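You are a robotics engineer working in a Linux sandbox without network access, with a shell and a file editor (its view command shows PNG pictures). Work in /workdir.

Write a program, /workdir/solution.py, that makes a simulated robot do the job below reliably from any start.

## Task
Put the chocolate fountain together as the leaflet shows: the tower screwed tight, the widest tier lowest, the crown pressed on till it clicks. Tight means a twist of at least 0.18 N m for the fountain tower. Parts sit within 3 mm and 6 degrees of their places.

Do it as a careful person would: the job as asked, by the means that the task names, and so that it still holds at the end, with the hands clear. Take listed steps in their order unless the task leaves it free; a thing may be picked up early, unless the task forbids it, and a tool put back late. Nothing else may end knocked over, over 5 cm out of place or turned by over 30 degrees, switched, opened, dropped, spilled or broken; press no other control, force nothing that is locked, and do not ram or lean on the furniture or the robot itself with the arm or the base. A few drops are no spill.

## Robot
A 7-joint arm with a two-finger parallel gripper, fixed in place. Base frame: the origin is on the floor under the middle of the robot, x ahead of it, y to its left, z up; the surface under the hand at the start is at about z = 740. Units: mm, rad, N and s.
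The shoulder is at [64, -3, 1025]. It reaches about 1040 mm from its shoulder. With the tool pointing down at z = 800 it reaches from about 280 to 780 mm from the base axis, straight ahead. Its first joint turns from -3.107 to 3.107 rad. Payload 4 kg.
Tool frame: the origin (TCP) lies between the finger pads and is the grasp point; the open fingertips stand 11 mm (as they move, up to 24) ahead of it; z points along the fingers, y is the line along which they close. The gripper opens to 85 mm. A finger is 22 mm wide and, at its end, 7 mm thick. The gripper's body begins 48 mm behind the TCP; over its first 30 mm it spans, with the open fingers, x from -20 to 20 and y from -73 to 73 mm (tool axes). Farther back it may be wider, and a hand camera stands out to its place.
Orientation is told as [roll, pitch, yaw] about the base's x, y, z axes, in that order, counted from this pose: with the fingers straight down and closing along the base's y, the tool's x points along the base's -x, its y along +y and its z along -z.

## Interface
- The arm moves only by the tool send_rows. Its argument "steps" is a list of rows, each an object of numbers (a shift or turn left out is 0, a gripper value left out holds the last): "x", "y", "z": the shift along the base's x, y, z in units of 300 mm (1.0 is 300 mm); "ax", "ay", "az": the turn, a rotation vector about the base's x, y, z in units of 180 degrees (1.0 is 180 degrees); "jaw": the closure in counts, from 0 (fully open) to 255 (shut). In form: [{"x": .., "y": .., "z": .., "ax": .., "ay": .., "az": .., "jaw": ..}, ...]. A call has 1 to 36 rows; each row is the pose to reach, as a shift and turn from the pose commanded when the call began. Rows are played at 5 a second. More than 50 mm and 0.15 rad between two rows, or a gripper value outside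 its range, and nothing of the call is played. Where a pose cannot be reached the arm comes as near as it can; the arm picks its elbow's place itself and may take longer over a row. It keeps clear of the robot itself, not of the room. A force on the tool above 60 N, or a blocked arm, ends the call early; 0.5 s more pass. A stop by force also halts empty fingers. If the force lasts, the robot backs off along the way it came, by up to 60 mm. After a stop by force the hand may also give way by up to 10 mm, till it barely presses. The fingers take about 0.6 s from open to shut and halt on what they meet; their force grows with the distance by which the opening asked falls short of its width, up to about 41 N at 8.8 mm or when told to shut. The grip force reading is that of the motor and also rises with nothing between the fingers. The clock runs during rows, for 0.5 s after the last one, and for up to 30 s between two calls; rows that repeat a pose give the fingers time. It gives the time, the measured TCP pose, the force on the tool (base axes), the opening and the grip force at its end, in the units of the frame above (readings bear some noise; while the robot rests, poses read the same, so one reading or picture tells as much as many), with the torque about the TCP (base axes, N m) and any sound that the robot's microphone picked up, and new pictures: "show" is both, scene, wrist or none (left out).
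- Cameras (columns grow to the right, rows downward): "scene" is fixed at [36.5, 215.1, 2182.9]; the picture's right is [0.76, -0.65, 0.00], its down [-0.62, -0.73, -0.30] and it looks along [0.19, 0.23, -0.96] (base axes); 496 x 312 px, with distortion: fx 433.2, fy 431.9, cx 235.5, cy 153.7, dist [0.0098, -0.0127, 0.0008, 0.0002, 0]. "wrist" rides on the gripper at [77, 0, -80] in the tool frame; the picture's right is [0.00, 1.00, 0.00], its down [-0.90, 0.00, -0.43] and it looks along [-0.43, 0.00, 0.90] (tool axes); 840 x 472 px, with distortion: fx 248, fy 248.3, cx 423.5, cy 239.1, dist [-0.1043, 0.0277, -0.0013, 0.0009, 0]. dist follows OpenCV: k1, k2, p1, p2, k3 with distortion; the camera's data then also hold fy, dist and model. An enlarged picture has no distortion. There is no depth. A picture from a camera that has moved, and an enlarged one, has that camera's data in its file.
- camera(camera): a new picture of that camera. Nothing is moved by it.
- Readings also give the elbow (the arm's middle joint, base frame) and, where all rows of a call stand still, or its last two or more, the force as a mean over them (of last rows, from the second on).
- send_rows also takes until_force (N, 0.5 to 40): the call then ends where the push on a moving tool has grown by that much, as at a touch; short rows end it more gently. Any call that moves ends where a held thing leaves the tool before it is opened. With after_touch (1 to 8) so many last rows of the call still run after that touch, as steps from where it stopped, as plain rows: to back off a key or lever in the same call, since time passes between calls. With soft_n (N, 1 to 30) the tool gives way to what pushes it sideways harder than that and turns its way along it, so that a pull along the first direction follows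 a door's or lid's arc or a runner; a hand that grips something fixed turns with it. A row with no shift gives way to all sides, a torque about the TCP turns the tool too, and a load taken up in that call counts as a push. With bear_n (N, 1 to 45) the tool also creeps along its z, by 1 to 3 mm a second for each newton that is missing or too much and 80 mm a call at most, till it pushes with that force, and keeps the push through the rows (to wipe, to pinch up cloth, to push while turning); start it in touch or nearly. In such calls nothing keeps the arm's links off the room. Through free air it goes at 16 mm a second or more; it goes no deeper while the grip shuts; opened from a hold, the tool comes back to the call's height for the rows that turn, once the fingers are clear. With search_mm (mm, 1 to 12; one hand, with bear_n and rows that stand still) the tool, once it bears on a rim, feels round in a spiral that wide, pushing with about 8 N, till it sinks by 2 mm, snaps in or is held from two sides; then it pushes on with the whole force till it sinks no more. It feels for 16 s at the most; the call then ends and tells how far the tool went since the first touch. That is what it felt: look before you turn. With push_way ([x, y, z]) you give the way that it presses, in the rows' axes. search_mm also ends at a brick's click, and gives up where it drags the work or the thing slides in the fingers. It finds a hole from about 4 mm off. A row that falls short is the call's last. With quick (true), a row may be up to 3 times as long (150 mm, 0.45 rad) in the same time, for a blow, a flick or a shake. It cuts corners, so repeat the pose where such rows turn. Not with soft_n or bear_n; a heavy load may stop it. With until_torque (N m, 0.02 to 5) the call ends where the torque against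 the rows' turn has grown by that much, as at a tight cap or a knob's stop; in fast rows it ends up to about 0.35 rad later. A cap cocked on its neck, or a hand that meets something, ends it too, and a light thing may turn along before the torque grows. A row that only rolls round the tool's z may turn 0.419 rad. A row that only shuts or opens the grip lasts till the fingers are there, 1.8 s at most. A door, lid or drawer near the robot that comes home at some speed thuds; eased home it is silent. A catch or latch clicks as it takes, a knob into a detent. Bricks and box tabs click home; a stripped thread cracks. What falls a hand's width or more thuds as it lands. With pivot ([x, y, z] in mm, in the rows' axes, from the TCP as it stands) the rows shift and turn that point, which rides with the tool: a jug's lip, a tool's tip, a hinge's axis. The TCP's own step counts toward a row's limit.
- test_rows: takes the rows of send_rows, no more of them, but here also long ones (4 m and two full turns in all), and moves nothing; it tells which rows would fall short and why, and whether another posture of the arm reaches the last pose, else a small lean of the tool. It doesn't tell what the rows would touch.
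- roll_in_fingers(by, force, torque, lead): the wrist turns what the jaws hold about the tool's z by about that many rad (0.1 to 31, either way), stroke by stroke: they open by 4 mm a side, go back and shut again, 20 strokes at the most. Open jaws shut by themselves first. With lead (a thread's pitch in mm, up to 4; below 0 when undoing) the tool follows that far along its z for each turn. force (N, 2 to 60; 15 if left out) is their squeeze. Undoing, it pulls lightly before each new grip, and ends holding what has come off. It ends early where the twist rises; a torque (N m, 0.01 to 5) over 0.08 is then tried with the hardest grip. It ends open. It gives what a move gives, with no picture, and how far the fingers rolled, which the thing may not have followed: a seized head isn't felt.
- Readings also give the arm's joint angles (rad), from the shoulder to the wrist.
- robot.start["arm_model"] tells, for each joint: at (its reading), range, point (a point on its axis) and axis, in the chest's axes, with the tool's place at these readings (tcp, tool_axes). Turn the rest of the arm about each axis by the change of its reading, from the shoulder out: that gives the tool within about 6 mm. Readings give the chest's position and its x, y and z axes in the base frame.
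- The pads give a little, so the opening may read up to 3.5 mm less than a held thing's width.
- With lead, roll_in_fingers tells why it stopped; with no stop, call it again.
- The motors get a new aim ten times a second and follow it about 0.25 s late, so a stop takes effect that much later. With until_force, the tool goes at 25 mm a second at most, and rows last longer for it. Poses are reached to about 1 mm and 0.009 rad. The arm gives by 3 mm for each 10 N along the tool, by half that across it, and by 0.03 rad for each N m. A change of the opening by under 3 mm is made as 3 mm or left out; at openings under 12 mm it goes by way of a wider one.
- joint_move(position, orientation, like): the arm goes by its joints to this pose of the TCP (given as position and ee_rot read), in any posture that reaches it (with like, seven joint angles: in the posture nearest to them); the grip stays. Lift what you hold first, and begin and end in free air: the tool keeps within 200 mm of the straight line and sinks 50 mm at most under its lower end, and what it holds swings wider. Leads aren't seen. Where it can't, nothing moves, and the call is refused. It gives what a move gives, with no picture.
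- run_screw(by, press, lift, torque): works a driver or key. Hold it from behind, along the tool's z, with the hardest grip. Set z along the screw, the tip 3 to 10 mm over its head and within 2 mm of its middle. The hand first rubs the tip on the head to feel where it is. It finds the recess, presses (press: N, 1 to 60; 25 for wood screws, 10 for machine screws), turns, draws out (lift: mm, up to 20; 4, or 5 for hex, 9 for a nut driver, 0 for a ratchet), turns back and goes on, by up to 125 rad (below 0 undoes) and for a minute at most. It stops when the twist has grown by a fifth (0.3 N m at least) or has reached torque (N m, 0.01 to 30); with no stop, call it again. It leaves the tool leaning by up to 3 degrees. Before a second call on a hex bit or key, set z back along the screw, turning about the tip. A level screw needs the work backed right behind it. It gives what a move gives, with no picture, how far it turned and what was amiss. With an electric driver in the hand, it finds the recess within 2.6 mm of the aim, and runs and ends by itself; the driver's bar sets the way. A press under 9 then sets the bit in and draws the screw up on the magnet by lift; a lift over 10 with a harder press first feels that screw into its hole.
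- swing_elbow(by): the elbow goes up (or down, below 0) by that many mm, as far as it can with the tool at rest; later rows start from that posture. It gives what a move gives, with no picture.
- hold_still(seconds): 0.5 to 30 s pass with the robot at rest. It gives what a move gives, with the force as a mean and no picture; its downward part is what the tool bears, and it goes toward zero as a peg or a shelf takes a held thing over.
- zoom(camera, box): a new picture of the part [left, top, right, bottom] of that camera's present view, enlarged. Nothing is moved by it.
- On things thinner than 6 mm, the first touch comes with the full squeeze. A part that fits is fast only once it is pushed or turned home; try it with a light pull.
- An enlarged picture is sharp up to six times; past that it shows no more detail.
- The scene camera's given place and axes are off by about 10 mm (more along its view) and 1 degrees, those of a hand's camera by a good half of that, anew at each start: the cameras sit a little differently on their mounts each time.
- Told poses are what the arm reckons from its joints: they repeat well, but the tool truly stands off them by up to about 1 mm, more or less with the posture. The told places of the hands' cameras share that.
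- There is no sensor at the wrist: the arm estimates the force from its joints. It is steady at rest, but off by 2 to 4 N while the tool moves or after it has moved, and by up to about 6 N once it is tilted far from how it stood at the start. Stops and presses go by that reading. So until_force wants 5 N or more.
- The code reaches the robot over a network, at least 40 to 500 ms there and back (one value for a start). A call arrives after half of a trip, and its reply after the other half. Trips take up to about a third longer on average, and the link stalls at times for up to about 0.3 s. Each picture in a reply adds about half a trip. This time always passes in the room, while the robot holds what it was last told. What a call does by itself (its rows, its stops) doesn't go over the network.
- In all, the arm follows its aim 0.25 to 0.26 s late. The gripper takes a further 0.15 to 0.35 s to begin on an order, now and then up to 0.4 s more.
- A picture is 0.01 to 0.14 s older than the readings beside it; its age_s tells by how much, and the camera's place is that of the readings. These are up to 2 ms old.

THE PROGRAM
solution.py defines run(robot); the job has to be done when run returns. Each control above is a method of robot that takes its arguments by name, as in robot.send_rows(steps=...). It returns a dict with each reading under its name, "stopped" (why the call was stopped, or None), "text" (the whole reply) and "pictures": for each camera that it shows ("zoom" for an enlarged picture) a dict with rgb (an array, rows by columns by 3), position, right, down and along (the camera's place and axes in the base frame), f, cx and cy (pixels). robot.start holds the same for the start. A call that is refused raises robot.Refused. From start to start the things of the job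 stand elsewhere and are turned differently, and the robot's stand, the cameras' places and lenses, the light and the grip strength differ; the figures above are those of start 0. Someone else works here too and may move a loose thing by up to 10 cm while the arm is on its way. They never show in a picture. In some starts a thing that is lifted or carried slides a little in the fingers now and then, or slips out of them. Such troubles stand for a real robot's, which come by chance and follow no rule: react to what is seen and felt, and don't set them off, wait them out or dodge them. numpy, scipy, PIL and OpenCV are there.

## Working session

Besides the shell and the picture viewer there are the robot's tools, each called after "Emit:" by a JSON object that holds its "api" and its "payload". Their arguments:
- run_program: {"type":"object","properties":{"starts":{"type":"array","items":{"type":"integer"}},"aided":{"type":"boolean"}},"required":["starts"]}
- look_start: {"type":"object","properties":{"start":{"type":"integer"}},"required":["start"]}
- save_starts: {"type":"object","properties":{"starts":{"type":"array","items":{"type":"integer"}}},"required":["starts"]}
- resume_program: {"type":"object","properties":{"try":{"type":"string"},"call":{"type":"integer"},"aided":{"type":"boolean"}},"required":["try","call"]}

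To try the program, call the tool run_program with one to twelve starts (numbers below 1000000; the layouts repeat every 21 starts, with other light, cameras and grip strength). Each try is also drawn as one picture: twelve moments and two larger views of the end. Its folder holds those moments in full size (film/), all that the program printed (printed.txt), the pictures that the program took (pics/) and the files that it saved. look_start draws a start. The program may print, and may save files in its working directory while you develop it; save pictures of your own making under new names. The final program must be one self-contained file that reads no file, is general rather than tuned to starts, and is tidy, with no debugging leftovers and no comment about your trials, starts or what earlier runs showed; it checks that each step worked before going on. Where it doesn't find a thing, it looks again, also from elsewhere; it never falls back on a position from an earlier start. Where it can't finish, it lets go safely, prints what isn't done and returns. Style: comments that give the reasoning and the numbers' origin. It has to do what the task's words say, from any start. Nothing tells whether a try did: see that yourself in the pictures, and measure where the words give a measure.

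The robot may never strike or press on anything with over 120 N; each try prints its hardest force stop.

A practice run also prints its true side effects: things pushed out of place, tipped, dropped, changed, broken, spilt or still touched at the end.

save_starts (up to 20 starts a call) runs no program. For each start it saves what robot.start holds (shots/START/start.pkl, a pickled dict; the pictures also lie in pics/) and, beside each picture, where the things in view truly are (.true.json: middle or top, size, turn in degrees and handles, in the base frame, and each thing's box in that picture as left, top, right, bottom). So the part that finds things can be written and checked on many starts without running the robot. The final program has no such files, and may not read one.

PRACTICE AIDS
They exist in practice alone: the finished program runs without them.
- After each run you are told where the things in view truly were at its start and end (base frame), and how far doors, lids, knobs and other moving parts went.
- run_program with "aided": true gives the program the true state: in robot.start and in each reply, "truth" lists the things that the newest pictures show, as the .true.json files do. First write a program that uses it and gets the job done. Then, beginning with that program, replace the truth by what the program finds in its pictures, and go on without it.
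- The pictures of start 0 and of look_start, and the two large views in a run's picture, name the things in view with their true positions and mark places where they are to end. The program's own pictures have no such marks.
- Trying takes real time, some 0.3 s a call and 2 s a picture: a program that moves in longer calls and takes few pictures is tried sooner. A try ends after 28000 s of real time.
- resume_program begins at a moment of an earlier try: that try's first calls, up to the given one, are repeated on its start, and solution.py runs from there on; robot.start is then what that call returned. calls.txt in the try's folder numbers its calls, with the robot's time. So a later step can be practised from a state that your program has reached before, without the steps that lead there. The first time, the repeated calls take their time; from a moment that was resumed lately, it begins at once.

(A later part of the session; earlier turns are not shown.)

```bash
cd /workdir && sed -n 860,1270p solution.py
```

```text
            c = middle[:, None] + outlines[np.round(aspect * 24 / np.pi).astype(int)] @ frame
            uv = np.float32(view.f) * c[..., :2] / np.maximum(c[..., 2:], 1) + np.float32(view.centre)
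            x, y = np.clip(uv[:, :count] / shrink, 0, np.array(depth.shape[::-1]) - 1).astype(int).transpose(2, 0, 1)
            seen = np.linalg.norm(c[:, :count], axis=-1) < depth[y, x] + 8
            edges = maps[(direction_bins(uv[:, count:] - uv[:, :count]) + 4) % 8, y, x]
            sums.append(np.c_[(edges * seen).mean(1), seen.mean(1)])
        return np.vstack(sums)

    def rummage(self, shape):
        """A part that has fallen may lie any way and against anything.  So all its resting poses
        are held against the edges that nothing else accounts for, and the best are fitted."""
        middles, axes = resting_poses(shape, self.bench, self.known)
        sums, fits = np.zeros((len(axes), 2)), []
        for view in self.views:
            sums += self.support(shape, middles, axes, view)
            hopeful = sums[:, 0] >= 0.3 * (sums[:, 1] - 0.25)       # a real outline has a mean edge of about 0.4
            middles, axes, sums = middles[hopeful], axes[hopeful], sums[hopeful]
        merit = sums[:, 0] / (sums[:, 1] + 1)
        for _ in range(10):
            i = merit.argmax()
            body = Body(shape, middles[i] - axes[i] * shape.height / 2, axes[i])
            merit[(np.linalg.norm(middles - middles[i], axis=1) < 15) & (axes @ axes[i] > 0.95)] = 0
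            views = sorted(self.views, key=lambda view: -len(view.edges_of(body, self.known)[0]))[:4]
            fits.append(best_fit(body, views, self.known, (5, 5, 5), 0.1, tries=4))
        return fits

    def tinted(self, seen):
        """Wood grain has edges too, but not the part's colour; so a fit without that counts for less."""
        factor = 0.8 + 0.2 * min(self.share(seen.body.shape.colour, seen.body.skin()[None])[0] / 0.3, 1)
        return seen._replace(match=factor * seen.match, marks=factor * seen.marks)

    def merit(self, seen):
        """What was not there on a closer look yields to other finds, but isn't ruled out."""
        return seen.merit if not repeats(seen.body, self.misses) else 0.3 * seen.merit

    def is_free(self, body):
        """Whether the body is over the table and runs through nothing known."""
        skin, table = body.skin(), self.bench.table
        on_table = (table.beyond(body.middle)[0] < 5 and table.local(body.middle)[1] > 5 - table.half[1]
                    and self.bench.to_leaflet(body.middle) > 0)
        return on_table and self.bench.to_floor(skin).min() > -5 and all(
            np.mean(other.distance(skin) < -1.5) < 0.06 and np.linalg.norm(body.middle - other.middle) > 10
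            for other in self.known)

    def stands_apart(self, body):
        """Whether it also rests on the board or the table, and is not nested in anything."""
        skin = body.skin()
        return self.is_free(body) and self.bench.to_floor(skin).min() < 12 and all(
            np.linalg.norm(body.middle - other.middle) > 0.7 * (body.shape.radius + other.shape.radius)
            and np.mean(other.distance(skin) < -0.7) < 0.04 for other in self.known)


# --------------------------------------------------------------------------------- the arm

REST = np.diag([-1.0, 1.0, -1.0])      # the tool's axes at roll = pitch = yaw = 0
WRIST_BACK = 310.0                     # from the TCP to the sixth joint, as in the arm's model


def tool_axes(z, x):
    """Tool orientations with the fingers along z and the camera as far as may be toward x."""
    z = unit(z)
    y = unit(np.cross(z, x))
    return np.stack([np.cross(y, z), y, z], -1)


def leaning(azimuth, tilt):
    """The fingers lean from straight down toward the azimuth; the camera is on the upper side."""
    out = heading(azimuth)
    return tool_axes(out * np.sin(tilt) - UP * np.cos(tilt), out * np.cos(tilt) + UP * np.sin(tilt))


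def pad_points(gap):
    """The corners and edges of the finger pads, in the tool frame."""
    tip = tip_ahead(gap)
    return np.array([(x, side * (gap / 2 + y), tip - z) for x in (-11, 0, 11) for side in (-1, 1)
                     for y, z in ((0, 0), (7.5, 0), (0, 12), (12.5, 7), (12.5, 20), (0, 26), (12.5, 33))])


def hand_balls(gap):
    """Balls (x, y, z, radius) in the tool frame that cover the hand behind the pads.  Read off
    pictures of the hand from two sides, with the fingers open, half shut and shut."""
    tip, y = tip_ahead(gap), gap / 2
    knuckle, elbow = np.array([y + 24, tip - 47]), np.array([57 + gap / 14, -62 - gap / 4])
    balls = []
    for side in (-1, 1):
        for a, b, xs, r in (([y + 7, tip - 42], knuckle, (-6, 6), 8), (knuckle, elbow, (-6, 6), 8),
                            ([y + 7, tip - 45], [13, -78], (-13, 13), 7)):
            balls += [(x, side * b_y, b_z, r) for x in xs for b_y, b_z in np.linspace(a, b, 4)]
        balls += [(x, side * 14, -56, 8) for x in (-12, 0, 12)] + [(0, side * 14, -70, 21), (0, side * 30, -86, 21)]
    balls += [(x, 0, -56, 8) for x in (-12, 0, 12)]
    balls += [(27 * np.cos(t), 27 * np.sin(t), -110, 13) for t in np.arange(8) * np.pi / 4]
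    balls += [(0, 0, -z, 40) for z in range(130, 250, 28)] + [(0, 0, -272, 50), (0, 0, -WRIST_BACK, 66)]
    balls += [(-43, 0, -93, 17), (-43, 0, -108, 17)]                        # cable box
    balls += [(79, 0, -98, 19), (62, 0, -104, 10), (48, 0, -110, 10)]       # camera and its stalk
    balls += [(x, y, -152, 18) for x in (42, 62) for y in (-34, -11, 11, 34)]   # the wrist's own housing
    return np.array(balls, float)


def placed(points, p, R):
    """Tool-frame points in the base frame, for one pose or many."""
    return p[..., None, :] + points @ np.swapaxes(R, -1, -2)


LINK_RADII = np.array([55.0, 62, 56, 52, 50, 50])


def link_centres(elbow, wrist):
    """Where the balls stand that cover the upper arm's end, the elbow and the forearm."""
    return np.stack([0.75 * elbow] + [elbow + s * (wrist - elbow) for s in (0, 0.2, 0.4, 0.6, 0.8)], -2)


def to_mast(points):
    """Distance to the robot's own mast and the head on it, as triangulated from scene pictures."""
    return np.minimum(np.linalg.norm(points[..., :2] - [-60, 175], axis=-1) - 35,
                      np.linalg.norm(points - [-40, 190, 1540], axis=-1) - 115)


class Arm:
    """The robot's readings, kinematics and plain moves."""

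    def __init__(self, robot):
        self.robot = robot
        model, chest = robot.start['arm_model'], np.array(robot.start['chest position'])
        self.zero, self.points, self.axes = np.array(model['at']), model['point'] + chest, unit(model['axis'])
        self.tcp, self.tool = model['tcp'] + chest, Rotation.from_matrix(np.transpose(model['tool_axes'])).as_matrix()
        self.limits = np.array(model['range'])
        upright = self.forward(np.zeros(7))[2][0]
        self.shoulder = np.r_[upright[0, :2], upright[1, 2]]
        self.upper, self.fore = upright[3, 2] - upright[1, 2], upright[5, 2] - upright[3, 2]
        self.mount, self.heard, self.slipped = np.zeros(6), '', False
        self.note(robot.start)

    def note(self, reply):
        self.reply = reply
        self.p = np.array(reply['position'], float)
        self.R = Rotation.from_euler('xyz', reply['ee_rot']).as_matrix() @ REST
        self.q, self.gap = np.array(reply['joint angles']), reply['finger_gap']
        self.heard += str(reply.get('heard', ''))
        self.slipped |= 'left the tool' in (reply.get('stopped') or '')
        return reply

    def forward(self, q):
        """TCP, tool axes and joint places for rows of joint angles."""
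        q = np.atleast_2d(q)
        R, shift, joints = np.eye(3)[None], np.zeros((len(q), 3)), []
        for i in range(7):
            joints.append(R @ self.points[i] + shift)
            R = R @ turn(np.outer(q[:, i] - self.zero[i], self.axes[i]))
            shift = joints[-1] - R @ self.points[i]
        return R @ self.tcp + shift, R @ self.tool, np.stack(joints, 1)

    def postures(self, p, R, bend=0):
        """Six postures for each pose (wrist bent either way; elbow up or swung away from the mast),
        their costs, and the balls round their links.  The cost grows near a joint's stop, near the
        mast and near a singularity: at all of these the arm would move its elbow unasked.
        bend: the sign that the sixth joint must have, if any."""
        wrist = p - WRIST_BACK * R[..., 2] - self.shoulder
        reach, out = np.linalg.norm(wrist, axis=-1), np.hypot(wrist[..., 0], wrist[..., 1])
        q4 = np.arccos(np.clip((reach ** 2 - self.upper ** 2 - self.fore ** 2) / (2 * self.upper * self.fore), -1, 1))
        postures = []
        for q3 in (0.0, -0.55, -1.1):
            aside = np.arcsin(np.clip(-self.fore * np.sin(q4) * np.sin(q3) / out, -1, 1))
            q1 = np.arctan2(wrist[..., 1], wrist[..., 0]) - aside
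            q2 = (np.arctan2(out * np.cos(aside), wrist[..., 2])
                  - np.arctan2(self.fore * np.sin(q4) * np.cos(q3), self.upper + self.fore * np.cos(q4)))
            forearm = (turn(np.outer(q1, UP)) @ turn(np.outer(q2, [0, 1, 0])) @ turn(-q3 * UP)
                       @ turn(np.outer(q4, [0, 1, 0])))
            W = np.swapaxes(forearm, -1, -2) @ R * [-1, -1, 1]
            postures += [np.stack([q1, q2, q3 + 0 * q1, q4, -np.arctan2(s * W[..., 1, 2], s * W[..., 0, 2]),
                                   s * np.arccos(np.clip(W[..., 2, 2], -1, 1)),
                                   -np.arctan2(s * W[..., 2, 1], -s * W[..., 2, 0])], -1) for s in (1, -1)]
        q = np.array(postures)
        elbow = self.upper * (heading(q[..., 0]) * np.sin(q[..., 1:2]) + UP * np.cos(q[..., 1:2]))
        links = self.shoulder + link_centres(elbow, wrist)
        mast = (to_mast(links) - LINK_RADII).min(-1)
        room = np.minimum(q - self.limits[:, 0], self.limits[:, 1] - q).min(-1)
        cost = (8 * np.maximum(0.3 - room, 0) + 8 * np.maximum(0.45 - np.abs(q[..., 5]), 0) - 0.5 * q[..., 2]
                + 8 * np.maximum(0.55 - q4, 0) + 0.02 * np.maximum(280 - out, 0) + 0.05 * np.maximum(40 - mast, 0))
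        usable = (room > 0.07) & (q4 > 0.25) & (np.abs(q[..., 5]) > 0.2) & (out > 200) & (mast > 12)
        return q, np.where(usable & (bend * q[..., 5] >= 0), cost, np.inf), links

    def rows(self, poses, gap=None, **options):
        """Plays poses (p, R) as rows.  Rows count from the pose last commanded, which differs from
        the measured one only by the arm's sag; so counting from the measured pose cancels that."""
        steps = []
        for p, R in poses:
            values = np.r_[(p - self.p) / 300, Rotation.from_matrix(R @ self.R.T).as_rotvec() / np.pi]
            steps.append(dict(zip(('x', 'y', 'z', 'ax', 'ay', 'az'), values.tolist())))
            if gap is not None:
                steps[-1]['jaw'] = int(np.clip(round((85 - gap) / 0.335), 0, 255))   # 0.335 mm a count
        return self.note(self.robot.send_rows(steps=steps, **options))

    def line(self, p, R=None, stride=30.0, **options):
        """Goes straight to a pose, stride mm to a row; tells whether the call was stopped."""
        R = self.R if R is None else R
        spin = Rotation.from_matrix(R @ self.R.T).as_rotvec()
        n = int(min(max(np.linalg.norm(p - self.p) / stride, np.linalg.norm(spin) / 0.1), 35)) + 1
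        poses = [(self.p + s * (p - self.p), turn(s * spin) @ self.R) for s in np.arange(1, n + 1) / n]
        return bool(self.rows(poses, **options)['stopped'])

    def set_gap(self, gap):
        self.rows([(self.p, self.R)], gap=gap)
        self.slipped = False

    def swing(self, q, pose=None):
        """Goes to a posture along the straight line in joint space, which the planner has checked;
        in short legs, so that the arm keeps to it.  pose: where the TCP is to end exactly."""
        for end in np.linspace(self.q, q, int(np.abs(q - self.q).max() / 0.8) + 2)[1:]:
            (p,), (R,), (joints,) = self.forward(end)
            if pose is not None and np.allclose(end, q):
                p, R = pose
            try:
                self.note(self.robot.joint_move(position=p.tolist(), like=end.tolist(),
                                                orientation=Rotation.from_matrix(R @ REST).as_euler('xyz').tolist()))
            except self.robot.Refused:
                # Close to its mast the arm refuses joint moves, but rows take the hand the same way.
                self.rows([*zip(*self.forward(np.linspace(self.q, end, 31)[1:])[:2]), (p, R)])
            # With the upper arm upright, the first and third joints stand in for each other; so places are compared.
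            astray = (np.linalg.norm(self.forward(self.q)[2][0] - joints, axis=1).max() > 100
                      or abs(self.q[6] - end[6]) > 1.5)
            if self.reply['stopped'] or np.linalg.norm(self.p - p) > 25 or astray:
                raise Trouble('the arm fell short on its way (%s)' % self.reply['stopped'])

    def look(self, points=None, margin=10.0):
        """An enlarged wrist picture that takes in the points; without any, the whole view."""
        box = [0, 0, 840, 472]
        if points is not None:
            # The told lens: f = 248 px and barrel distortion; the box is given in its picture.
            c = ((points - self.p) @ self.R - CAMERA_AT - self.mount[:3]) @ CAMERA_AXES.T
            xy = np.clip(c[:, :2] / np.maximum(c[:, 2:], 20), [-1.9, -1.1], [1.9, 1.1])
            r2 = np.minimum((xy * xy).sum(1, keepdims=True), 3)
            uv = [423.5, 239.1] + 248 * xy * (1 - 0.1043 * r2 + 0.0277 * r2 * r2)
            half = (uv.max(0) - uv.min(0)) / 2 + 248 * margin / max(c[:, 2].mean(), 50)
            half = np.array([420, 236]) * np.clip((half / [420, 236]).max(), 1 / 6, 1)
            middle = np.clip((uv.max(0) + uv.min(0)) / 2, half, [840, 472] - half)
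            box = np.round(np.r_[middle - half, middle + half]).astype(int).tolist()
        picture = self.robot.zoom(camera='wrist', box=box)['pictures']['zoom']
        # The arm may have settled a little since the last reading; the picture has its present pose.
        axes = np.array([picture[k] for k in ('right', 'down', 'along')])
        self.R = Rotation.from_matrix(axes.T @ CAMERA_AXES).as_matrix()
        self.p = picture['position'] - self.R @ CAMERA_AT
        return View(picture, (self.p, self.R), self.gap, self.mount)


# -------------------------------------------------------------------------------- planning

class Grip(namedtuple('Grip', 'held width cost')):
    """held: the part in the tool's frame; width: what the fingers close on."""

    @property
    def shut(self):
        """The opening to ask for: the hardest grip, save that this would squash the rubber ring oval."""
        return self.width - 4.5 if self.held.shape is RING else 0.0


Plan = namedtuple('Plan', 'cost p R q')
HAND_MARGIN, LINK_MARGIN = 28.0, 10.0      # kept clear on the way; joint moves stray by less
RELEASE = 14.0                             # the fingers open by this much to let go, and so stay clear of neighbours

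# Where a part may be gripped round its axis: from, to (heights), the width there, and the lowest
# height that a fingertip may have without touching the skirt or what the part is set on.
BANDS = {RING: [(0, 6, 48, -3), (0, 6, 48, 2.2)], SLEEVE: [(0, 22, 42, 2.5)], CROWN: [(20, 28, 58, 3)],
         AUGER: [(180, 202, 14, 182)] + [(h - 20, h + 20, 22, 0) for h in (100, 135, 65, 30)],
         TOWER: [(h - 20, h + 20, 34, 0) for h in (100, 75, 125, 150, 60, 170)] + [(5, 38, 44, 0)],
         **{tier: [(tier.height - 14.5, tier.height, 44.4, tier.height - 13.5)] for tier in TIERS}}


def round_grips(shape, tilts):
    """Grips with the part's axis between the pads, at a tilt (degrees) to the fingers; a positive
    tilt has the camera on the part's upper side."""
    for rank, (low, high, width, floor) in enumerate(BANDS[shape]):
        for tilt, depth, extra in itertools.product(np.radians(tilts), (11, 6), (0, 4)):
            sin, cos = np.sin(tilt), np.cos(tilt)
            height = max((low + high) / 2, floor + 11 * abs(sin) + depth * cos) + extra
            # The longer the line of contact, the less the part can swivel between the pads.
            along = np.linspace(low, high, 21) - height
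            share = np.mean((np.abs(along * sin) < 11) & (-along * cos < depth))
            if share > 0.2 and (depth == 11 or abs(sin) > 0.7) and (not extra or high - low < 30):
                axis = np.array([sin, 0, -cos])
                held = Body(shape, UP * (tip_ahead(width) - depth) - height * axis, axis)
                # The foot of a long part has to find its seat, so the camera had better see it.
                edges = View.planned(np.zeros(3), np.eye(3), width).edges_of(held)[0]
                blind = shape.height > 100 and not ((edges - held.foot) @ axis < 15).any()
                # A long part that is held over 15 mm from its centre of mass may swivel in a weak grip.
                lever = max(abs(height - 0.44 * shape.height) - 15, 0) / 20
                lever *= shape is TOWER or shape is AUGER and abs(sin) > 0.8
                yield Grip(held, width, 2 * (1 - share) + 0.15 * rank + 0.7 * (depth < 11) + blind + lever)


def wall_grips():
    """The bowl is wider than the hand opens, so its wall is pinched, 22 mm down from the rim."""
    rim, down = np.array([91.0, 0, 41.2]), unit([-26.2, 0, -40.5])
    for swivel, side in itertools.product((0, -0.3, 0.3, -0.55, 0.55), (1, -1)):
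        R = tool_axes(down, np.array([0, side, 0])) @ turn([0, swivel, 0])
        p = rim + (22 - 10 * abs(swivel)) * down - tip_ahead(4) * R[:, 2]
        yield Grip(Body(BOWL, np.zeros(3), UP).seen_from(p, R), 4.0, 2 * abs(swivel))


def poses_onto(body, held, count=36):
    """All round the body's axis: the tool poses at which the held part would be that body."""
    R = turn(np.outer(np.arange(count) * 2 * np.pi / count, body.axis)) @ turn_onto(held.axis, body.axis)
    return body.foot - R @ held.foot, R


def way_in(R):
    """The direction from which the open fingers come: as near to from above as their plane allows."""
    return unit(UP - R[..., 1] * R[..., 2, 1:2])


def penalty(clear, least, ample):
    return np.where(clear < least, np.inf, 2 * np.maximum((ample - clear) / (ample - least), 0) ** 2)


class Planner:
    """Knows where everything stands, and picks poses and ways that keep clear of it."""

    def __init__(self, arm):
        self.arm, self.bench = arm, None
        self.loose, self.built = [], []
        self.perched = []           # a part on the stack that is not yet known to sit right
        self.lost = []              # a part that has fallen, where it is guessed to be till it is found
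        self.surveyed = False
        self.bumps = []             # grip poses that failed: the hand met something, or the part swivelled

    def things(self, but=None):
        return [body for body in self.loose + self.built + self.perched + self.lost + self.bench.fixtures()
                if body is not but]

    def replace(self, body, *news):
        for bodies in (self.loose, self.perched):
            bodies[:] = [new for old in bodies for new in (news if old is body else [old])]

    def shift_stack(self, shift):
        for bodies in (self.built, self.perched):
            bodies[:] = [body._replace(foot=body.foot + shift * [1, 1, 0]) for body in bodies]

    def to_room(self, points):
        """Distance to the leaflet and to the walls that may rise just beyond the table's ends."""
        if self.bench is None:
            return np.full(points.shape[:-1], np.inf)
        return np.minimum(WALL_GAP - self.bench.table.beyond(points)[..., 0], self.bench.to_leaflet(points))

    def to_things(self, points, but=None):
        """Distance to the table and what is on it.  Before the survey, nothing is taller than the auger."""
        if not self.surveyed:
            return points[..., 2] - BOARD_Z - AUGER.height
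        clear = self.bench.to_floor(points)
        for body in self.things(but):
            near = np.square(points - body.middle).sum(-1) < (body.shape.size + NEAR) ** 2
            if near.any():
                clear[near] = np.minimum(clear[near], body.distance(points[near]))
        return clear

    def hand_gaps(self, points, but=None):
        """Distances to the things, the room, and the robot's own mast and column (110 mm in radius)."""
        column = np.linalg.norm(points[..., :2] - self.arm.shoulder[:2], axis=-1) - 110
        return np.stack([self.to_things(points, but), self.to_room(points), np.minimum(to_mast(points), column)])

    def hand_room(self, points, but=None):
        return self.hand_gaps(points, but).min(0)

    def link_room(self, links):
        return (np.minimum(self.to_things(links), self.to_room(links)) - LINK_RADII).min(-1)

    def hand_cost(self, p, R, gap, but=None):
        """The pads may pass close by things; the rest of the hand is less well known."""
        balls = hand_balls(gap)
        pads = self.hand_room(placed(pad_points(gap), p, R), but).min(-1)
        rest = (self.hand_room(placed(balls[:, :3], p, R)) - balls[:, 3]).min(-1)
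        return penalty(pads, 1.2, 6) + penalty(rest, 2, 22)

    def held_cost(self, p, R, held):
        return 0.0 if held is None else penalty(self.hand_room(placed(held.skin(20), p, R)).min(-1), 12, 20)

    def bend(self, held):
        """While it holds something, the arm will not swing its wrist through the straight."""
        return 0 if held is None else np.sign(self.arm.q[5])

    def best(self, stops, R, extra=0.0, gaps=(85,), but=None, bend=0, start=None, travel=0.15):
        """The cheapest of many candidates.  Each is an orientation and a few stops along a straight
        move, all reached in one posture; the plan is for the first stop.  travel: the cost of a
        radian from the posture start, which is the present one unless given."""
        cost = 0
        for p in stops:
            q, more, links = self.arm.postures(p, R, bend)
            cost = np.maximum(cost, more + penalty(self.link_room(links), 15, 60))
            first = q if p is stops[0] else first
            cost[np.abs(q - first).max(-1) > 1.3] = np.inf
        cost = cost + travel * np.abs(first - (self.arm.q if start is None else start)).sum(-1)
        kind, cost = cost.argmin(0), cost.min(0) + extra
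        for p, gap in zip(stops[::-1], (list(gaps) * len(stops))[len(stops) - 1::-1]):
            live = np.isfinite(cost)
            if live.any():
                cost[live] += self.hand_cost(p[live], R[live], gap, but) / len(stops) * 2
        i = cost.argmin()
        return Plan(cost[i], stops[0][i], R[i], first[kind[i], i])

    def plan_pick(self, body, grip, opening, bend=0, poses=None):
        p, R = poses or poses_onto(body, grip.held)
        # The pads must close level enough not to scoop the part up, and the hand stays above it.
        extra = np.where((np.abs(R[:, 2, 1]) < 0.75) & (R[:, 2, 2] < 0.1), 1.5 * R[:, 2, 1] ** 2, np.inf)
        for place, axes in self.bumps:
            extra += 4 * ((np.linalg.norm(p - place, axis=1) < 20) & (np.linalg.norm(R - axes, axis=(1, 2)) < 0.5))
        stops = [p + d * way_in(R) for d in (STAND_OFF, 25, 12, 0, 0)]
        return self.best(stops, R, extra, [opening] * 4 + [grip.width], body, bend)

    def plan_place(self, seat, rise, grip, start, short=0.0):
        """The part comes down onto its seat from rise mm above it.  The last (short) mm are left to
        the sense of touch; the ring, which is thinner than a fingertip, is always let go a little early."""
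        p, R = poses_onto(seat, grip.held)
        stops = [p + UP * height for height in np.linspace(rise, short + 5 * (seat.shape is RING), 4)]
```

```bash
cd /workdir && sed -n 1270,1650p solution.py
```

```text
        stops = [p + UP * height for height in np.linspace(rise, short + 5 * (seat.shape is RING), 4)]
        gaps = [grip.width] * 3 + [min(grip.width + RELEASE, 85)] * 2
        extra = 6.0 * (seat.shape is AUGER and seat.axis[2] < 0.5)       # lying, its head is hard to get at
        return self.best(stops + [stops[-1] - 30 * R[..., 2]], R, extra, gaps, bend=np.sign(start[5]), start=start)

    def choose_grip(self, body, grips, seats):
        """The grip that serves best both where the part lies and at one of the seats (body, rise)."""
        best = np.inf, None
        for grip in sorted(grips, key=lambda g: g.cost):
            if grip.cost > best[0]:
                break
            for play, bend in itertools.product((18, 9), (1, -1)):
                pick = self.plan_pick(body, grip, grip.width + play, bend)
                cost = grip.cost + pick.cost + 1.2 * (play < 18)
                for seat, rise in seats if cost < best[0] else ():
                    total = cost + self.plan_place(seat, rise, grip, pick.q).cost
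                    if total < best[0]:
                        best = total, (grip, grip.width + play, pick)
        return best

    def bit_gaps(self, p, R, held):
        """For tool poses: the gaps of each bit of the hand and of what it holds."""
        points = np.vstack([pad_points(self.arm.gap)] + ([] if held is None else [held.skin(20)]))
        balls = np.vstack([hand_balls(self.arm.gap), np.c_[points, np.zeros(len(points))]])
        return self.hand_gaps(placed(balls[:, :3], p, R)) - balls[:, 3]

    def plan_lift(self, height, held):
        """The shift that lifts the part: straight up, unless it would brush what stands beside or over it."""
        shifts = height * np.vstack([UP, UP + 0.5 * heading(np.arange(8) * np.pi / 4)])
        clear = [self.bit_gaps(self.arm.p + np.linspace(0.3 * shift, shift, 6), self.arm.R, held).min()
                 for shift in shifts]
        return shifts[np.argmax(np.minimum(clear, 6) + np.r_[3, [0] * 8])]

    def clearances(self, q, held):
        """For postures: the TCP, the tool's axes, the gaps of the hand's bits, and the links' clearance."""
        arm = self.arm
        p, R, joints = arm.forward(q)
        links = arm.shoulder + link_centres(joints[:, 3] - arm.shoulder, joints[:, 5] - arm.shoulder)
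        room = np.minimum(self.link_room(links) - 15, (to_mast(links) - LINK_RADII).min(-1))
        return p, R, self.bit_gaps(p, R, held), room

    def way_is_clear(self, start, end, held, first, last):
        """Checks the straight line between two postures.  The margins taper off toward the first
        and the last posture of a route, which may be close to things; but only a bit of the hand
        that is nearer than 6 mm there may be so on the way, and only to the same kind of thing."""
        p, R, hand, links = self.clearances(np.linspace(start, end, int(np.abs(end - start).max() / 0.05) + 3), held)
        gone = np.r_[0, np.cumsum(np.linalg.norm(np.diff(p, axis=0), axis=1))]
        margin, least = HAND_MARGIN, LINK_MARGIN
        for i in [0] * first + [-1] * last:
            there = hand[:, [i]]
            there = np.minimum(np.maximum(there.min(-1, keepdims=True) - 3, 5), there - 1.5)
            margin, least = np.minimum(margin, there + 0.07 * np.abs(gone - gone[i])[:, None]), min(least, links[i] - 2)
        upright = held is None or (R @ held.axis)[:, 2].min() > min((R @ held.axis)[[0, -1], 2]) - 0.5
        return (hand > margin).all() and links.min() > least and upright

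    def waypoints(self, p, R, q, held, strays):
        """Clear postures round a pose: higher, further back, further in, turned straight out from
        the shoulder, and so many strays that are drawn at random."""
        draw = np.random.default_rng(strays).standard_normal
        steps = combinations((0, 70, 150, 240, 330), (0, 70), (0, 120))
        places = p + steps @ [UP, -R[:, 2], unit((self.arm.shoulder + [250, 250, 0] - p) * [1, 1, 0])]
        turned = leaning(np.arctan2(*(p - self.arm.shoulder)[1::-1]), 0.2)
        qs, cost, _ = self.arm.postures(
            np.vstack([places, places[8:], p + 150 * UP + 110 * draw((strays, 3))]),
            np.concatenate([[R] * 20 + [turned] * 12, turn(0.5 * draw((strays + 1, 3)))[1:] @ R]), self.bend(held))
        kind = (0.2 * cost + np.abs(qs - q).sum(-1)).argmin(0)
        qs = np.array([q] + [qs[k, i] for i, k in enumerate(kind) if np.isfinite(cost[k, i])])
        _, _, hand, links = self.clearances(qs, held)
        return list(qs[(hand.min((0, 2)) > HAND_MARGIN) & (links > LINK_MARGIN)])

    def route(self, plan, held=None):
        """The shortest chain of postures to the plan's.  Legs are checked only once they are wanted."""
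        arm = self.arm
        if self.way_is_clear(arm.q, plan.q, held, True, True):
            return [plan.q]
        for strays in (0, 40, 120):
            nodes = np.array([arm.q] + self.waypoints(arm.p, arm.R, arm.q, held, strays)
                             + self.waypoints(*plan[1:], held, strays) + [plan.q])
            lengths = np.linalg.norm((nodes[:, None] - nodes) * [1, 1, 0.5, 1, 0.5, 0.5, 0.3], axis=-1) ** 1.2 + 0.25
            if held is not None:        # in case it slips, a part is carried well inside the table's edges
                p, R, _ = arm.forward(nodes)
                lengths += np.maximum(self.bench.table.beyond(p + R @ held.middle).max(-1) + 130, 0) / 100
            checked = set()
            for _ in range(250 + 5 * strays):
                before = dijkstra(lengths, indices=0, return_predecessors=True)[1]
                if before[-1] < 0:
                    break
                path = [len(nodes) - 1]
                while path[0]:
                    path.insert(0, before[path[0]])
                for leg in zip(path, path[1:]):
                    first, last = not leg[0], bool(leg[1] == path[-1])
                    if leg not in checked and not self.way_is_clear(*nodes[list(leg)], held, first, last):
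                        lengths[leg] = np.inf
                        break
                    checked.add(leg)
                else:
                    return nodes[path[1:]]
        raise NoWay('there is no clear way for the arm')

    def go(self, plan, held=None):
        if not np.isfinite(plan.cost):
            raise NoWay('the place is out of reach')
        *vias, end = self.route(plan, held)
        for q in vias:
            self.arm.swing(q)
        self.arm.swing(end, (plan.p, plan.R))


# --------------------------------------------------------------------------- looking around

# Views of the motor for the camera's calibration, far apart in direction, distance and place in
# the picture: azimuth from straight out, tilt, distance, spot.  The last ones are spares.
CALIBRATION_VIEWS = [(0, 0.45, 420, (0, -0.3)), (-0.8, 0.8, 310, (0.45, -0.3)), (0.5, 0.75, 310, (-0.45, -0.2)),
                     (1.3, 0.15, 270, (0.3, 0)), (-1.4, 0.2, 270, (-0.3, -0.35)),
                     (-0.5, 0.1, 300, (0.4, 0.2)), (0.7, 0.3, 350, (-0.4, 0.1)), (-0.2, 0.7, 340, (0, 0.1))]
# Rounds of the survey, each looking from elsewhere: the camera's (u, v) over the board, the tool's
# tilt, and the (v from, v to) that the picture takes in.
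SURVEY_ROUNDS = [
    [(200, -80, 0.35, -225, 225), (170, 0, 0.75, 20, 330), (-170, 0, 0.75, 20, 330), (-200, -80, 0.35, -225, 225)],
    [(-290, 40, 0.4, -200, 200), (0, -140, 0.45, -225, 225), (290, 40, 0.4, -200, 200)],
    [(90, 90, 0.4, -120, 300), (-90, 90, 0.4, -120, 300), (-320, -130, 0.4, -225, 150), (320, -130, 0.4, -225, 150)]]


class Scout:
    """Takes the camera round, and keeps the planner's picture of the table up to date."""

    def __init__(self, planner):
        self.planner, self.arm = planner, planner.arm
        self.overview = None        # the first view, from high over the table
        self.misses = []            # parts at places where they were expected, but not got hold of

    def go_to_see(self, point, azimuth, tilt, distance, spot=(0, 0), held=None):
        """Puts the camera where it sees the point at that spot of its picture (in focal lengths),
        or as nearly so as the arm and the room allow.  Tells whether it got there."""
        changes = combinations((0, -0.2, 0.2, -0.4, 0.4), (0, -0.12, 0.12, 0.25), (0, -0.1, 0.1, 0.25))
        R = np.array([leaning(azimuth + a, tilt + t) for a, t, _ in changes])
        rays = R @ unit(np.r_[spot, 1] @ CAMERA_AXES)
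        p = point - distance * (1 + changes[:, 2:]) * rays - R @ CAMERA_AT
        return self.go_to_best(p, R, np.abs(changes) @ [2, 4, 5], held, 0.15)

    def go_to_best(self, p, R, cost, held, travel):
        planner = self.planner
        try:
            planner.go(planner.best([p], R, cost + planner.held_cost(p, R, held), [self.arm.gap],
                                    bend=planner.bend(held), travel=travel), held)
        except NoWay:
            return False
        return True

    def sight(self, body, others, held=None):
        """Close views of the body's top from two sides.  If it can, the hand doesn't turn for them:
        the camera's errors are then the same as on a held part, and cancel."""
        arm, views = self.arm, []
        home, level, aside = arm.p, arm.R, unit(arm.R[:, 1] * [1, 1, 0])
        turned = np.array([leaning(a, tilt) for a in np.arange(12) * np.pi / 6 for tilt in (0.3, 0.8)])
        for side in (1, -1):
            shifts = combinations((20, 40, 70, 110), (0, -35, 35, -70, 70, -120, 120))
            rays = turned @ unit(np.array([0.55 * side, -0.35, 1]) @ CAMERA_AXES)
            p = np.vstack([home + shifts @ [side * aside, np.cross(UP, aside)]]
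                          + [body.top - distance * rays - turned @ CAMERA_AT for distance in (240, 340)])
            R = np.array([level] * len(shifts) + 2 * list(turned))
            counts = []
            for pose in zip(p, R):
                view = View.planned(*pose, arm.gap, arm.mount)
                view.held, view.berth = held and held.moved(*pose), 6.0       # no peeping between the fingers
                counts.append(np.sum(view.edges_of(body, others)[0][:, 2] > body.top[2] - 25))
            share = np.array(counts) / max(*counts, 1)
            cost = np.r_[np.linalg.norm(shifts, axis=1) / 80, np.repeat([3, 3.5], len(turned))] + 6 * (1 - share)
            if self.go_to_best(p, R, np.where(share > 0.4, cost, np.inf), held, 0.5):
                skin = body.skin()
                views.append(arm.look(skin[skin[:, 2] > body.top[2] - 30], 12))
                views[-1].held = held and held.moved(arm.p, arm.R)
        if not views:
            raise Trouble('there is no place from which to see the %s' % body.shape.name)
        return views

    def get_bearings(self):
        """Finds the table and the motor, and calibrates the wrist camera on the motor."""
        arm, planner = self.arm, self.planner
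        # The scene camera is aimed at the work; its picture is too coarse for more than that.
        scene = arm.robot.start['pictures']['scene']
        aim = scene['position'] + np.array(scene['along']) * (BOARD_Z - scene['position'][2]) / scene['along'][2]
        out = np.arctan2(*(aim - arm.shoulder)[1::-1])
        # The arm may start beside a wall and with its elbow anywhere.  So it first draws in, facing the work,
        # with the upper arm upright: from there the first and third joints can be set straight on the spot.
        facing = min(out, 0.8)          # further left, the forearm would be too close to the head on the mast
        first = np.clip(arm.q[0], facing - 2.8, facing + 2.8)
        wrist = (0, 1.69) if arm.q[5] > 0 else (np.copysign(2.9, arm.q[4]), -1.69)
        arm.swing(np.array([first, 0, first - facing, 1.45, *wrist, np.clip(arm.q[6], -2.7, 2.7)]))
        for aside in (0, -0.15, 0.15, -0.3, 0.3, -0.45):
            R = leaning(out + aside, 0.3)
            p = arm.shoulder + 420 * heading(out + aside) + 260 * UP - R @ CAMERA_AT
            if not self.go_to_best(p[None], R[None], 0, None, 0.15):
                continue
            arm.mount[:] = 0
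            overview = arm.look()
            merit, table = find_table([overview], aim + 70 * heading(out), out + np.radians(np.arange(-150, -29)), 180)
            board = Slab(table.point(0, BOARD_HALF[1] + 30 - table.half[1]), table.yaw, BOARD_HALF)
            planner.bench = Bench(table, board, Slab(board.point(0, BOARD_HALF[1] + 15), table.yaw, table.half))
            seeds = list(Search([overview], planner.bench).seeds(MOTOR, [UP], 1))
            if merit < 0.04 or not seeds:
                continue
            motor, views = Body(MOTOR, np.r_[seeds[0][0][:2], BOARD_Z], UP), []
            for azimuth, *rest in CALIBRATION_VIEWS:
                if len(views) < 5 and self.go_to_see(motor.at(80), out + azimuth, *rest):
                    views.append(arm.look(motor.skin(30), 25))
            motor, misfit = calibrate(motor, views) if views else (motor, np.inf)
            if misfit < 5:       # standard deviations
                planner.built, self.overview = [motor], overview
                return
        raise Trouble('the motor is not to be seen')

    def sweep(self, places, held=None):
        board, views = self.planner.bench.board, []
        for u, v, tilt, near, far in places:
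            point, eye = board.point(u, (near + far) / 2), board.point(u, v, BOARD_Z + 470)
            x, y, z = CAMERA_AXES @ ((point - eye) @ leaning(board.yaw + np.pi / 2, tilt))
            if self.go_to_see(point, board.yaw + np.pi / 2, tilt, np.linalg.norm(point - eye), (x / z, y / z), held):
                views.append(self.arm.look(board.point(*combinations((u - 270, u + 270), (near, far)).T), 0))
        return views

    def find_stack(self, views):
        """The motor, with all that is on it, may have been moved by up to 100 mm."""
        if not views:
            raise Trouble('there is no place from which to see the motor')
        built = self.planner.built
        widest = max(built, key=lambda body: body.shape.radius)
        others = [body for body in built if body is not widest]
        fits = [fit(slide(widest, view, 125, others)[1], views, slack=(10, 10, 1), lean=0.01) for view in views]
        seen = max(fits, key=lambda f: f.marks)
        if seen.marks < 0.35:
            raise Trouble('the motor is not to be seen')
        self.planner.shift_stack(seen.body.foot - widest.foot)

    def find_parts(self, views, wanted, least):
        """Brings the list of loose parts up to date, and gives those of the wanted shapes (a list
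        with repeats) that are missing or in doubt.  least: the merit that a new find must have; a part that was
        left on the stack is believed to be elsewhere only if it is seen there beyond doubt."""
        planner = self.planner
        if not planner.surveyed:
            table, wide = planner.bench.table, views + [self.overview]
            table = find_table(wide, table.middle, table.yaw + np.radians(np.arange(-3, 3.1, 0.2)), 45)[1]
            board = find_board(views, table)
            planner.bench = Bench(table, board, find_leaflet(wide, table, board))
        self.find_stack(views)
        search = Search(views, planner.bench, planner.built + planner.bench.fixtures()[:2], self.misses)
        loose, missing = search.recall([body for body in planner.loose if not repeats(body, self.misses)]), []
        # What is easily told by colour or size goes first and is then out of the way.
        for shape in [BOWL, RING, CROWN] + TIERS + [AUGER, TOWER, SLEEVE]:
            number = wanted.count(shape) - sum(body.shape is shape for body in loose)
            if number > 0:
                lying = shape is TOWER or shape is AUGER and planner.surveyed
                perched = any(body.shape is shape for body in planner.perched)
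                found = search.find(shape, [UP, *heading(np.arange(24 * lying) * np.pi / 24)], number,
                                    0.62 if perched else least, planner.surveyed and not perched and shape is wanted[0])
                loose += [seen.body for seen in found]
                missing += [shape] * (number - sum(not repeats(seen.body, self.misses) for seen in found))
        planner.loose, planner.lost, planner.surveyed = loose, [], True
        return missing


# --------------------------------------------------------------------------------- the job

# height: of the part's foot over the motor's; guide: what it is threaded onto or into;
# tilts: the grips that leave room for the hand there (degrees between fingers and axis).
Step = namedtuple('Step', 'shape height guide tilts')
TOWER_FOOT, THREAD, PITCH = 94.5, 9.5, 3.0      # screwed home, the tower stands on the ring
ABOVE, BESIDE = (0, 15, -15, 30, -30, 45, 60), (60, 68, 76)
ANY_TILT = ABOVE + (-45, 75, 90)
STEPS = [Step(BOWL, 85.0, MOTOR, None), Step(RING, 88.5, MOTOR, ABOVE),
         Step(TOWER, TOWER_FOOT + THREAD, MOTOR, (60, 75, 90, 45, 105, 0)),
         Step(AUGER, 108.0, TOWER, (0, 15, -15, -30, 75, 90))]      # between these, the camera would look along it
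for k, tier in enumerate(TIERS):     # a collar and a sleeve take up 40 mm of the tower between them
    if k:
        STEPS.append(Step(SLEEVE, TOWER_FOOT + 18 + 40 * k, TOWER, BESIDE))
    STEPS.append(Step(tier, TOWER_FOOT + 58 + 40 * k - tier.height, TOWER,
                      BESIDE + (45, 30, 15, 0) if tier is TIERS[-1] else BESIDE))
STEPS.append(Step(CROWN, TOWER_FOOT + 181, TOWER, ABOVE))
TURNING_GRIP = Grip(Body(TOWER, UP * (TOWER.height - 12), -UP), 33.6, 0)      # from above, along the tower

TOUCH = 7.0       # N; the force reading is off by up to 4 N while the arm moves
TIGHT = 0.3       # N m; well over the 0.18 asked for, and under the 0.45 at which the motor turns along
SEATED = 3.5      # mm; a part that has caught on something stands higher than this
TRIES = 12        # for one part, before the job is given up


class Job:
    def __init__(self, robot):
        self.arm = Arm(robot)
        self.planner = Planner(self.arm)
        self.scout = Scout(self.planner)
        self.steps = list(STEPS)
        self.sure = False           # whether the planner's picture of the table can be trusted
        self.grip = None            # how the present part lies in the fingers
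        self.way_out = None         # the free pose from which the hand went in among things
        # A picture that shows nothing usable may upset the sums; that is a setback like any other.
        self.mishaps = Trouble, robot.Refused, ValueError, LookupError, ArithmeticError, cv2.error

    def seat(self, step):
        """Where the part is to sit, and from how far above that it is lowered."""
        motor = self.planner.built[0]
        seat = Body(step.shape, motor.at(step.height), UP)
        return seat, max(body.top[2] for body in self.planner.built) + 22 - seat.foot[2]

    # ---- picking up

    def free_spots(self, shape, old=None):
        """The few places on the board, away from the part's old one, where it would have the most room, each
        with the height to lower it from.  The auger stands safely only in its cup; long parts may also lie."""
        planner, board, spots, axes = self.planner, self.planner.bench.board, [], [UP] * (shape is not AUGER)
        in_cup = Body(AUGER, board.point(*FIXTURES[HOLDER]), UP)
        if shape is AUGER and not (old and repeats(old, [in_cup])):
            spots.append((in_cup, HOLDER.height + 20))
        if shape.height > 100:          # the tower's wide foot props it up
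            axes += [unit(side * board.axes[0] - 0.032 * UP * (shape is TOWER)) for side in (1, -1)]
        places = board.point(*np.meshgrid(np.arange(-300, 301, 30), np.arange(-120, 121, 30))).reshape(-1, 3)
        places = places if old is None else places[np.linalg.norm((places - old.middle)[:, :2], axis=1) > 80]
        out = np.linalg.norm((places - self.arm.shoulder)[:, :2], axis=1)
        for axis in axes:
            spine = places + np.linspace(-0.5, 0.5, 5)[:, None, None] * shape.height * axis
            room = np.min([np.linalg.norm((spine - body.at(h))[..., :2], axis=-1) - body.shape.radius
                           for body in planner.things(old) for h in np.linspace(0, body.shape.height, 5)], (0, 1))
            free = np.minimum(room, -board.beyond(spine).max((0, 2))) > shape.radius + 10
            # The arm is freest some 600 mm from its shoulder.
            merit = np.where(free, np.minimum(room, shape.radius + 70) - 0.1 * np.abs(out - 600), -np.inf)
            for _ in range(3):
                if np.isfinite(merit.max()):
                    spots.append((planner.bench.rest(shape, places[merit.argmax()], axis), 50.0))
                    merit[np.linalg.norm(places - places[merit.argmax()], axis=1) < 100] = -np.inf
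        return spots

    def fetch(self, step):
        """Picks up the part with a grip that also serves at its seat.  Where there is none, the part
        is moved to a free spot instead; and if it is hemmed in, one of its neighbours is."""
        planner, shape = self.planner, step.shape
        bodies = planner.perched or [body for body in planner.loose if body.shape is shape]
        if not bodies:
            raise Trouble('the %s is not to be seen' % shape.name)
        if planner.perched and shape is TOWER:
            self.unscrew(bodies[0])
            return self.lift(30)
        if self.pick_up(bodies, step.tilts, [self.seat(step)]):
            return
        gaps = [min(body.distance(other.skin()).min() for body in bodies) for other in planner.loose]
        neighbours = [planner.loose[i] for i in np.argsort(gaps) if gaps[i] < 45]
        for mover in bodies + [body for body in neighbours if body.shape is not shape]:
            if self.pick_up([mover], ANY_TILT):
                return self.set_down(mover)
        self.scout.misses += bodies
        raise Trouble('there is no room to grip the %s' % shape.name)

    def pick_up(self, bodies, tilts, seats=None):
        """Lifts the handiest of the like bodies, with a grip that serves at one of the seats or else
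        at a free spot.  Tells whether there was such a grip."""
        planner, shape, choices = self.planner, bodies[0].shape, []
        grips = list(wall_grips() if shape is BOWL else round_grips(shape, tilts))
        if seats and shape is AUGER:        # only its thin head stands out of the tower
            grips = [grip for grip in grips if grip.width < 2 * AUGER.radius]
        for body in bodies:
            cost, choice = planner.choose_grip(body, grips, seats or self.free_spots(shape, body))
            choices.append((cost + 5 * repeats(body, self.scout.misses), choice, body))
        cost, choice, body = min(choices, key=lambda c: c[0])
        if choice is None:
            return False
        # High enough to come out of the auger's cup, or off the stack if it has caught there.
        height = 60 if shape.height > 100 else 35
        if any(body is other for other in planner.perched):
            height = max(other.top[2] for other in planner.built) + 22 - body.foot[2]
        self.take(body, *choice)
        self.lift(max(height, 25))
        return True

    def take(self, body, grip, opening, plan):
        """Looks at the part twice on the way in, and shuts the fingers on it."""
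        arm, planner, misses, first = self.arm, self.planner, self.scout.misses, body
        # From so close, a part that is really there matches by over 0.6, and a chance find by under 0.5.
        least = 0.5 if repeats(body, misses) else 0.56
        misses.append(body)
        arm.set_gap(opening)
        planner.go(plan)
```

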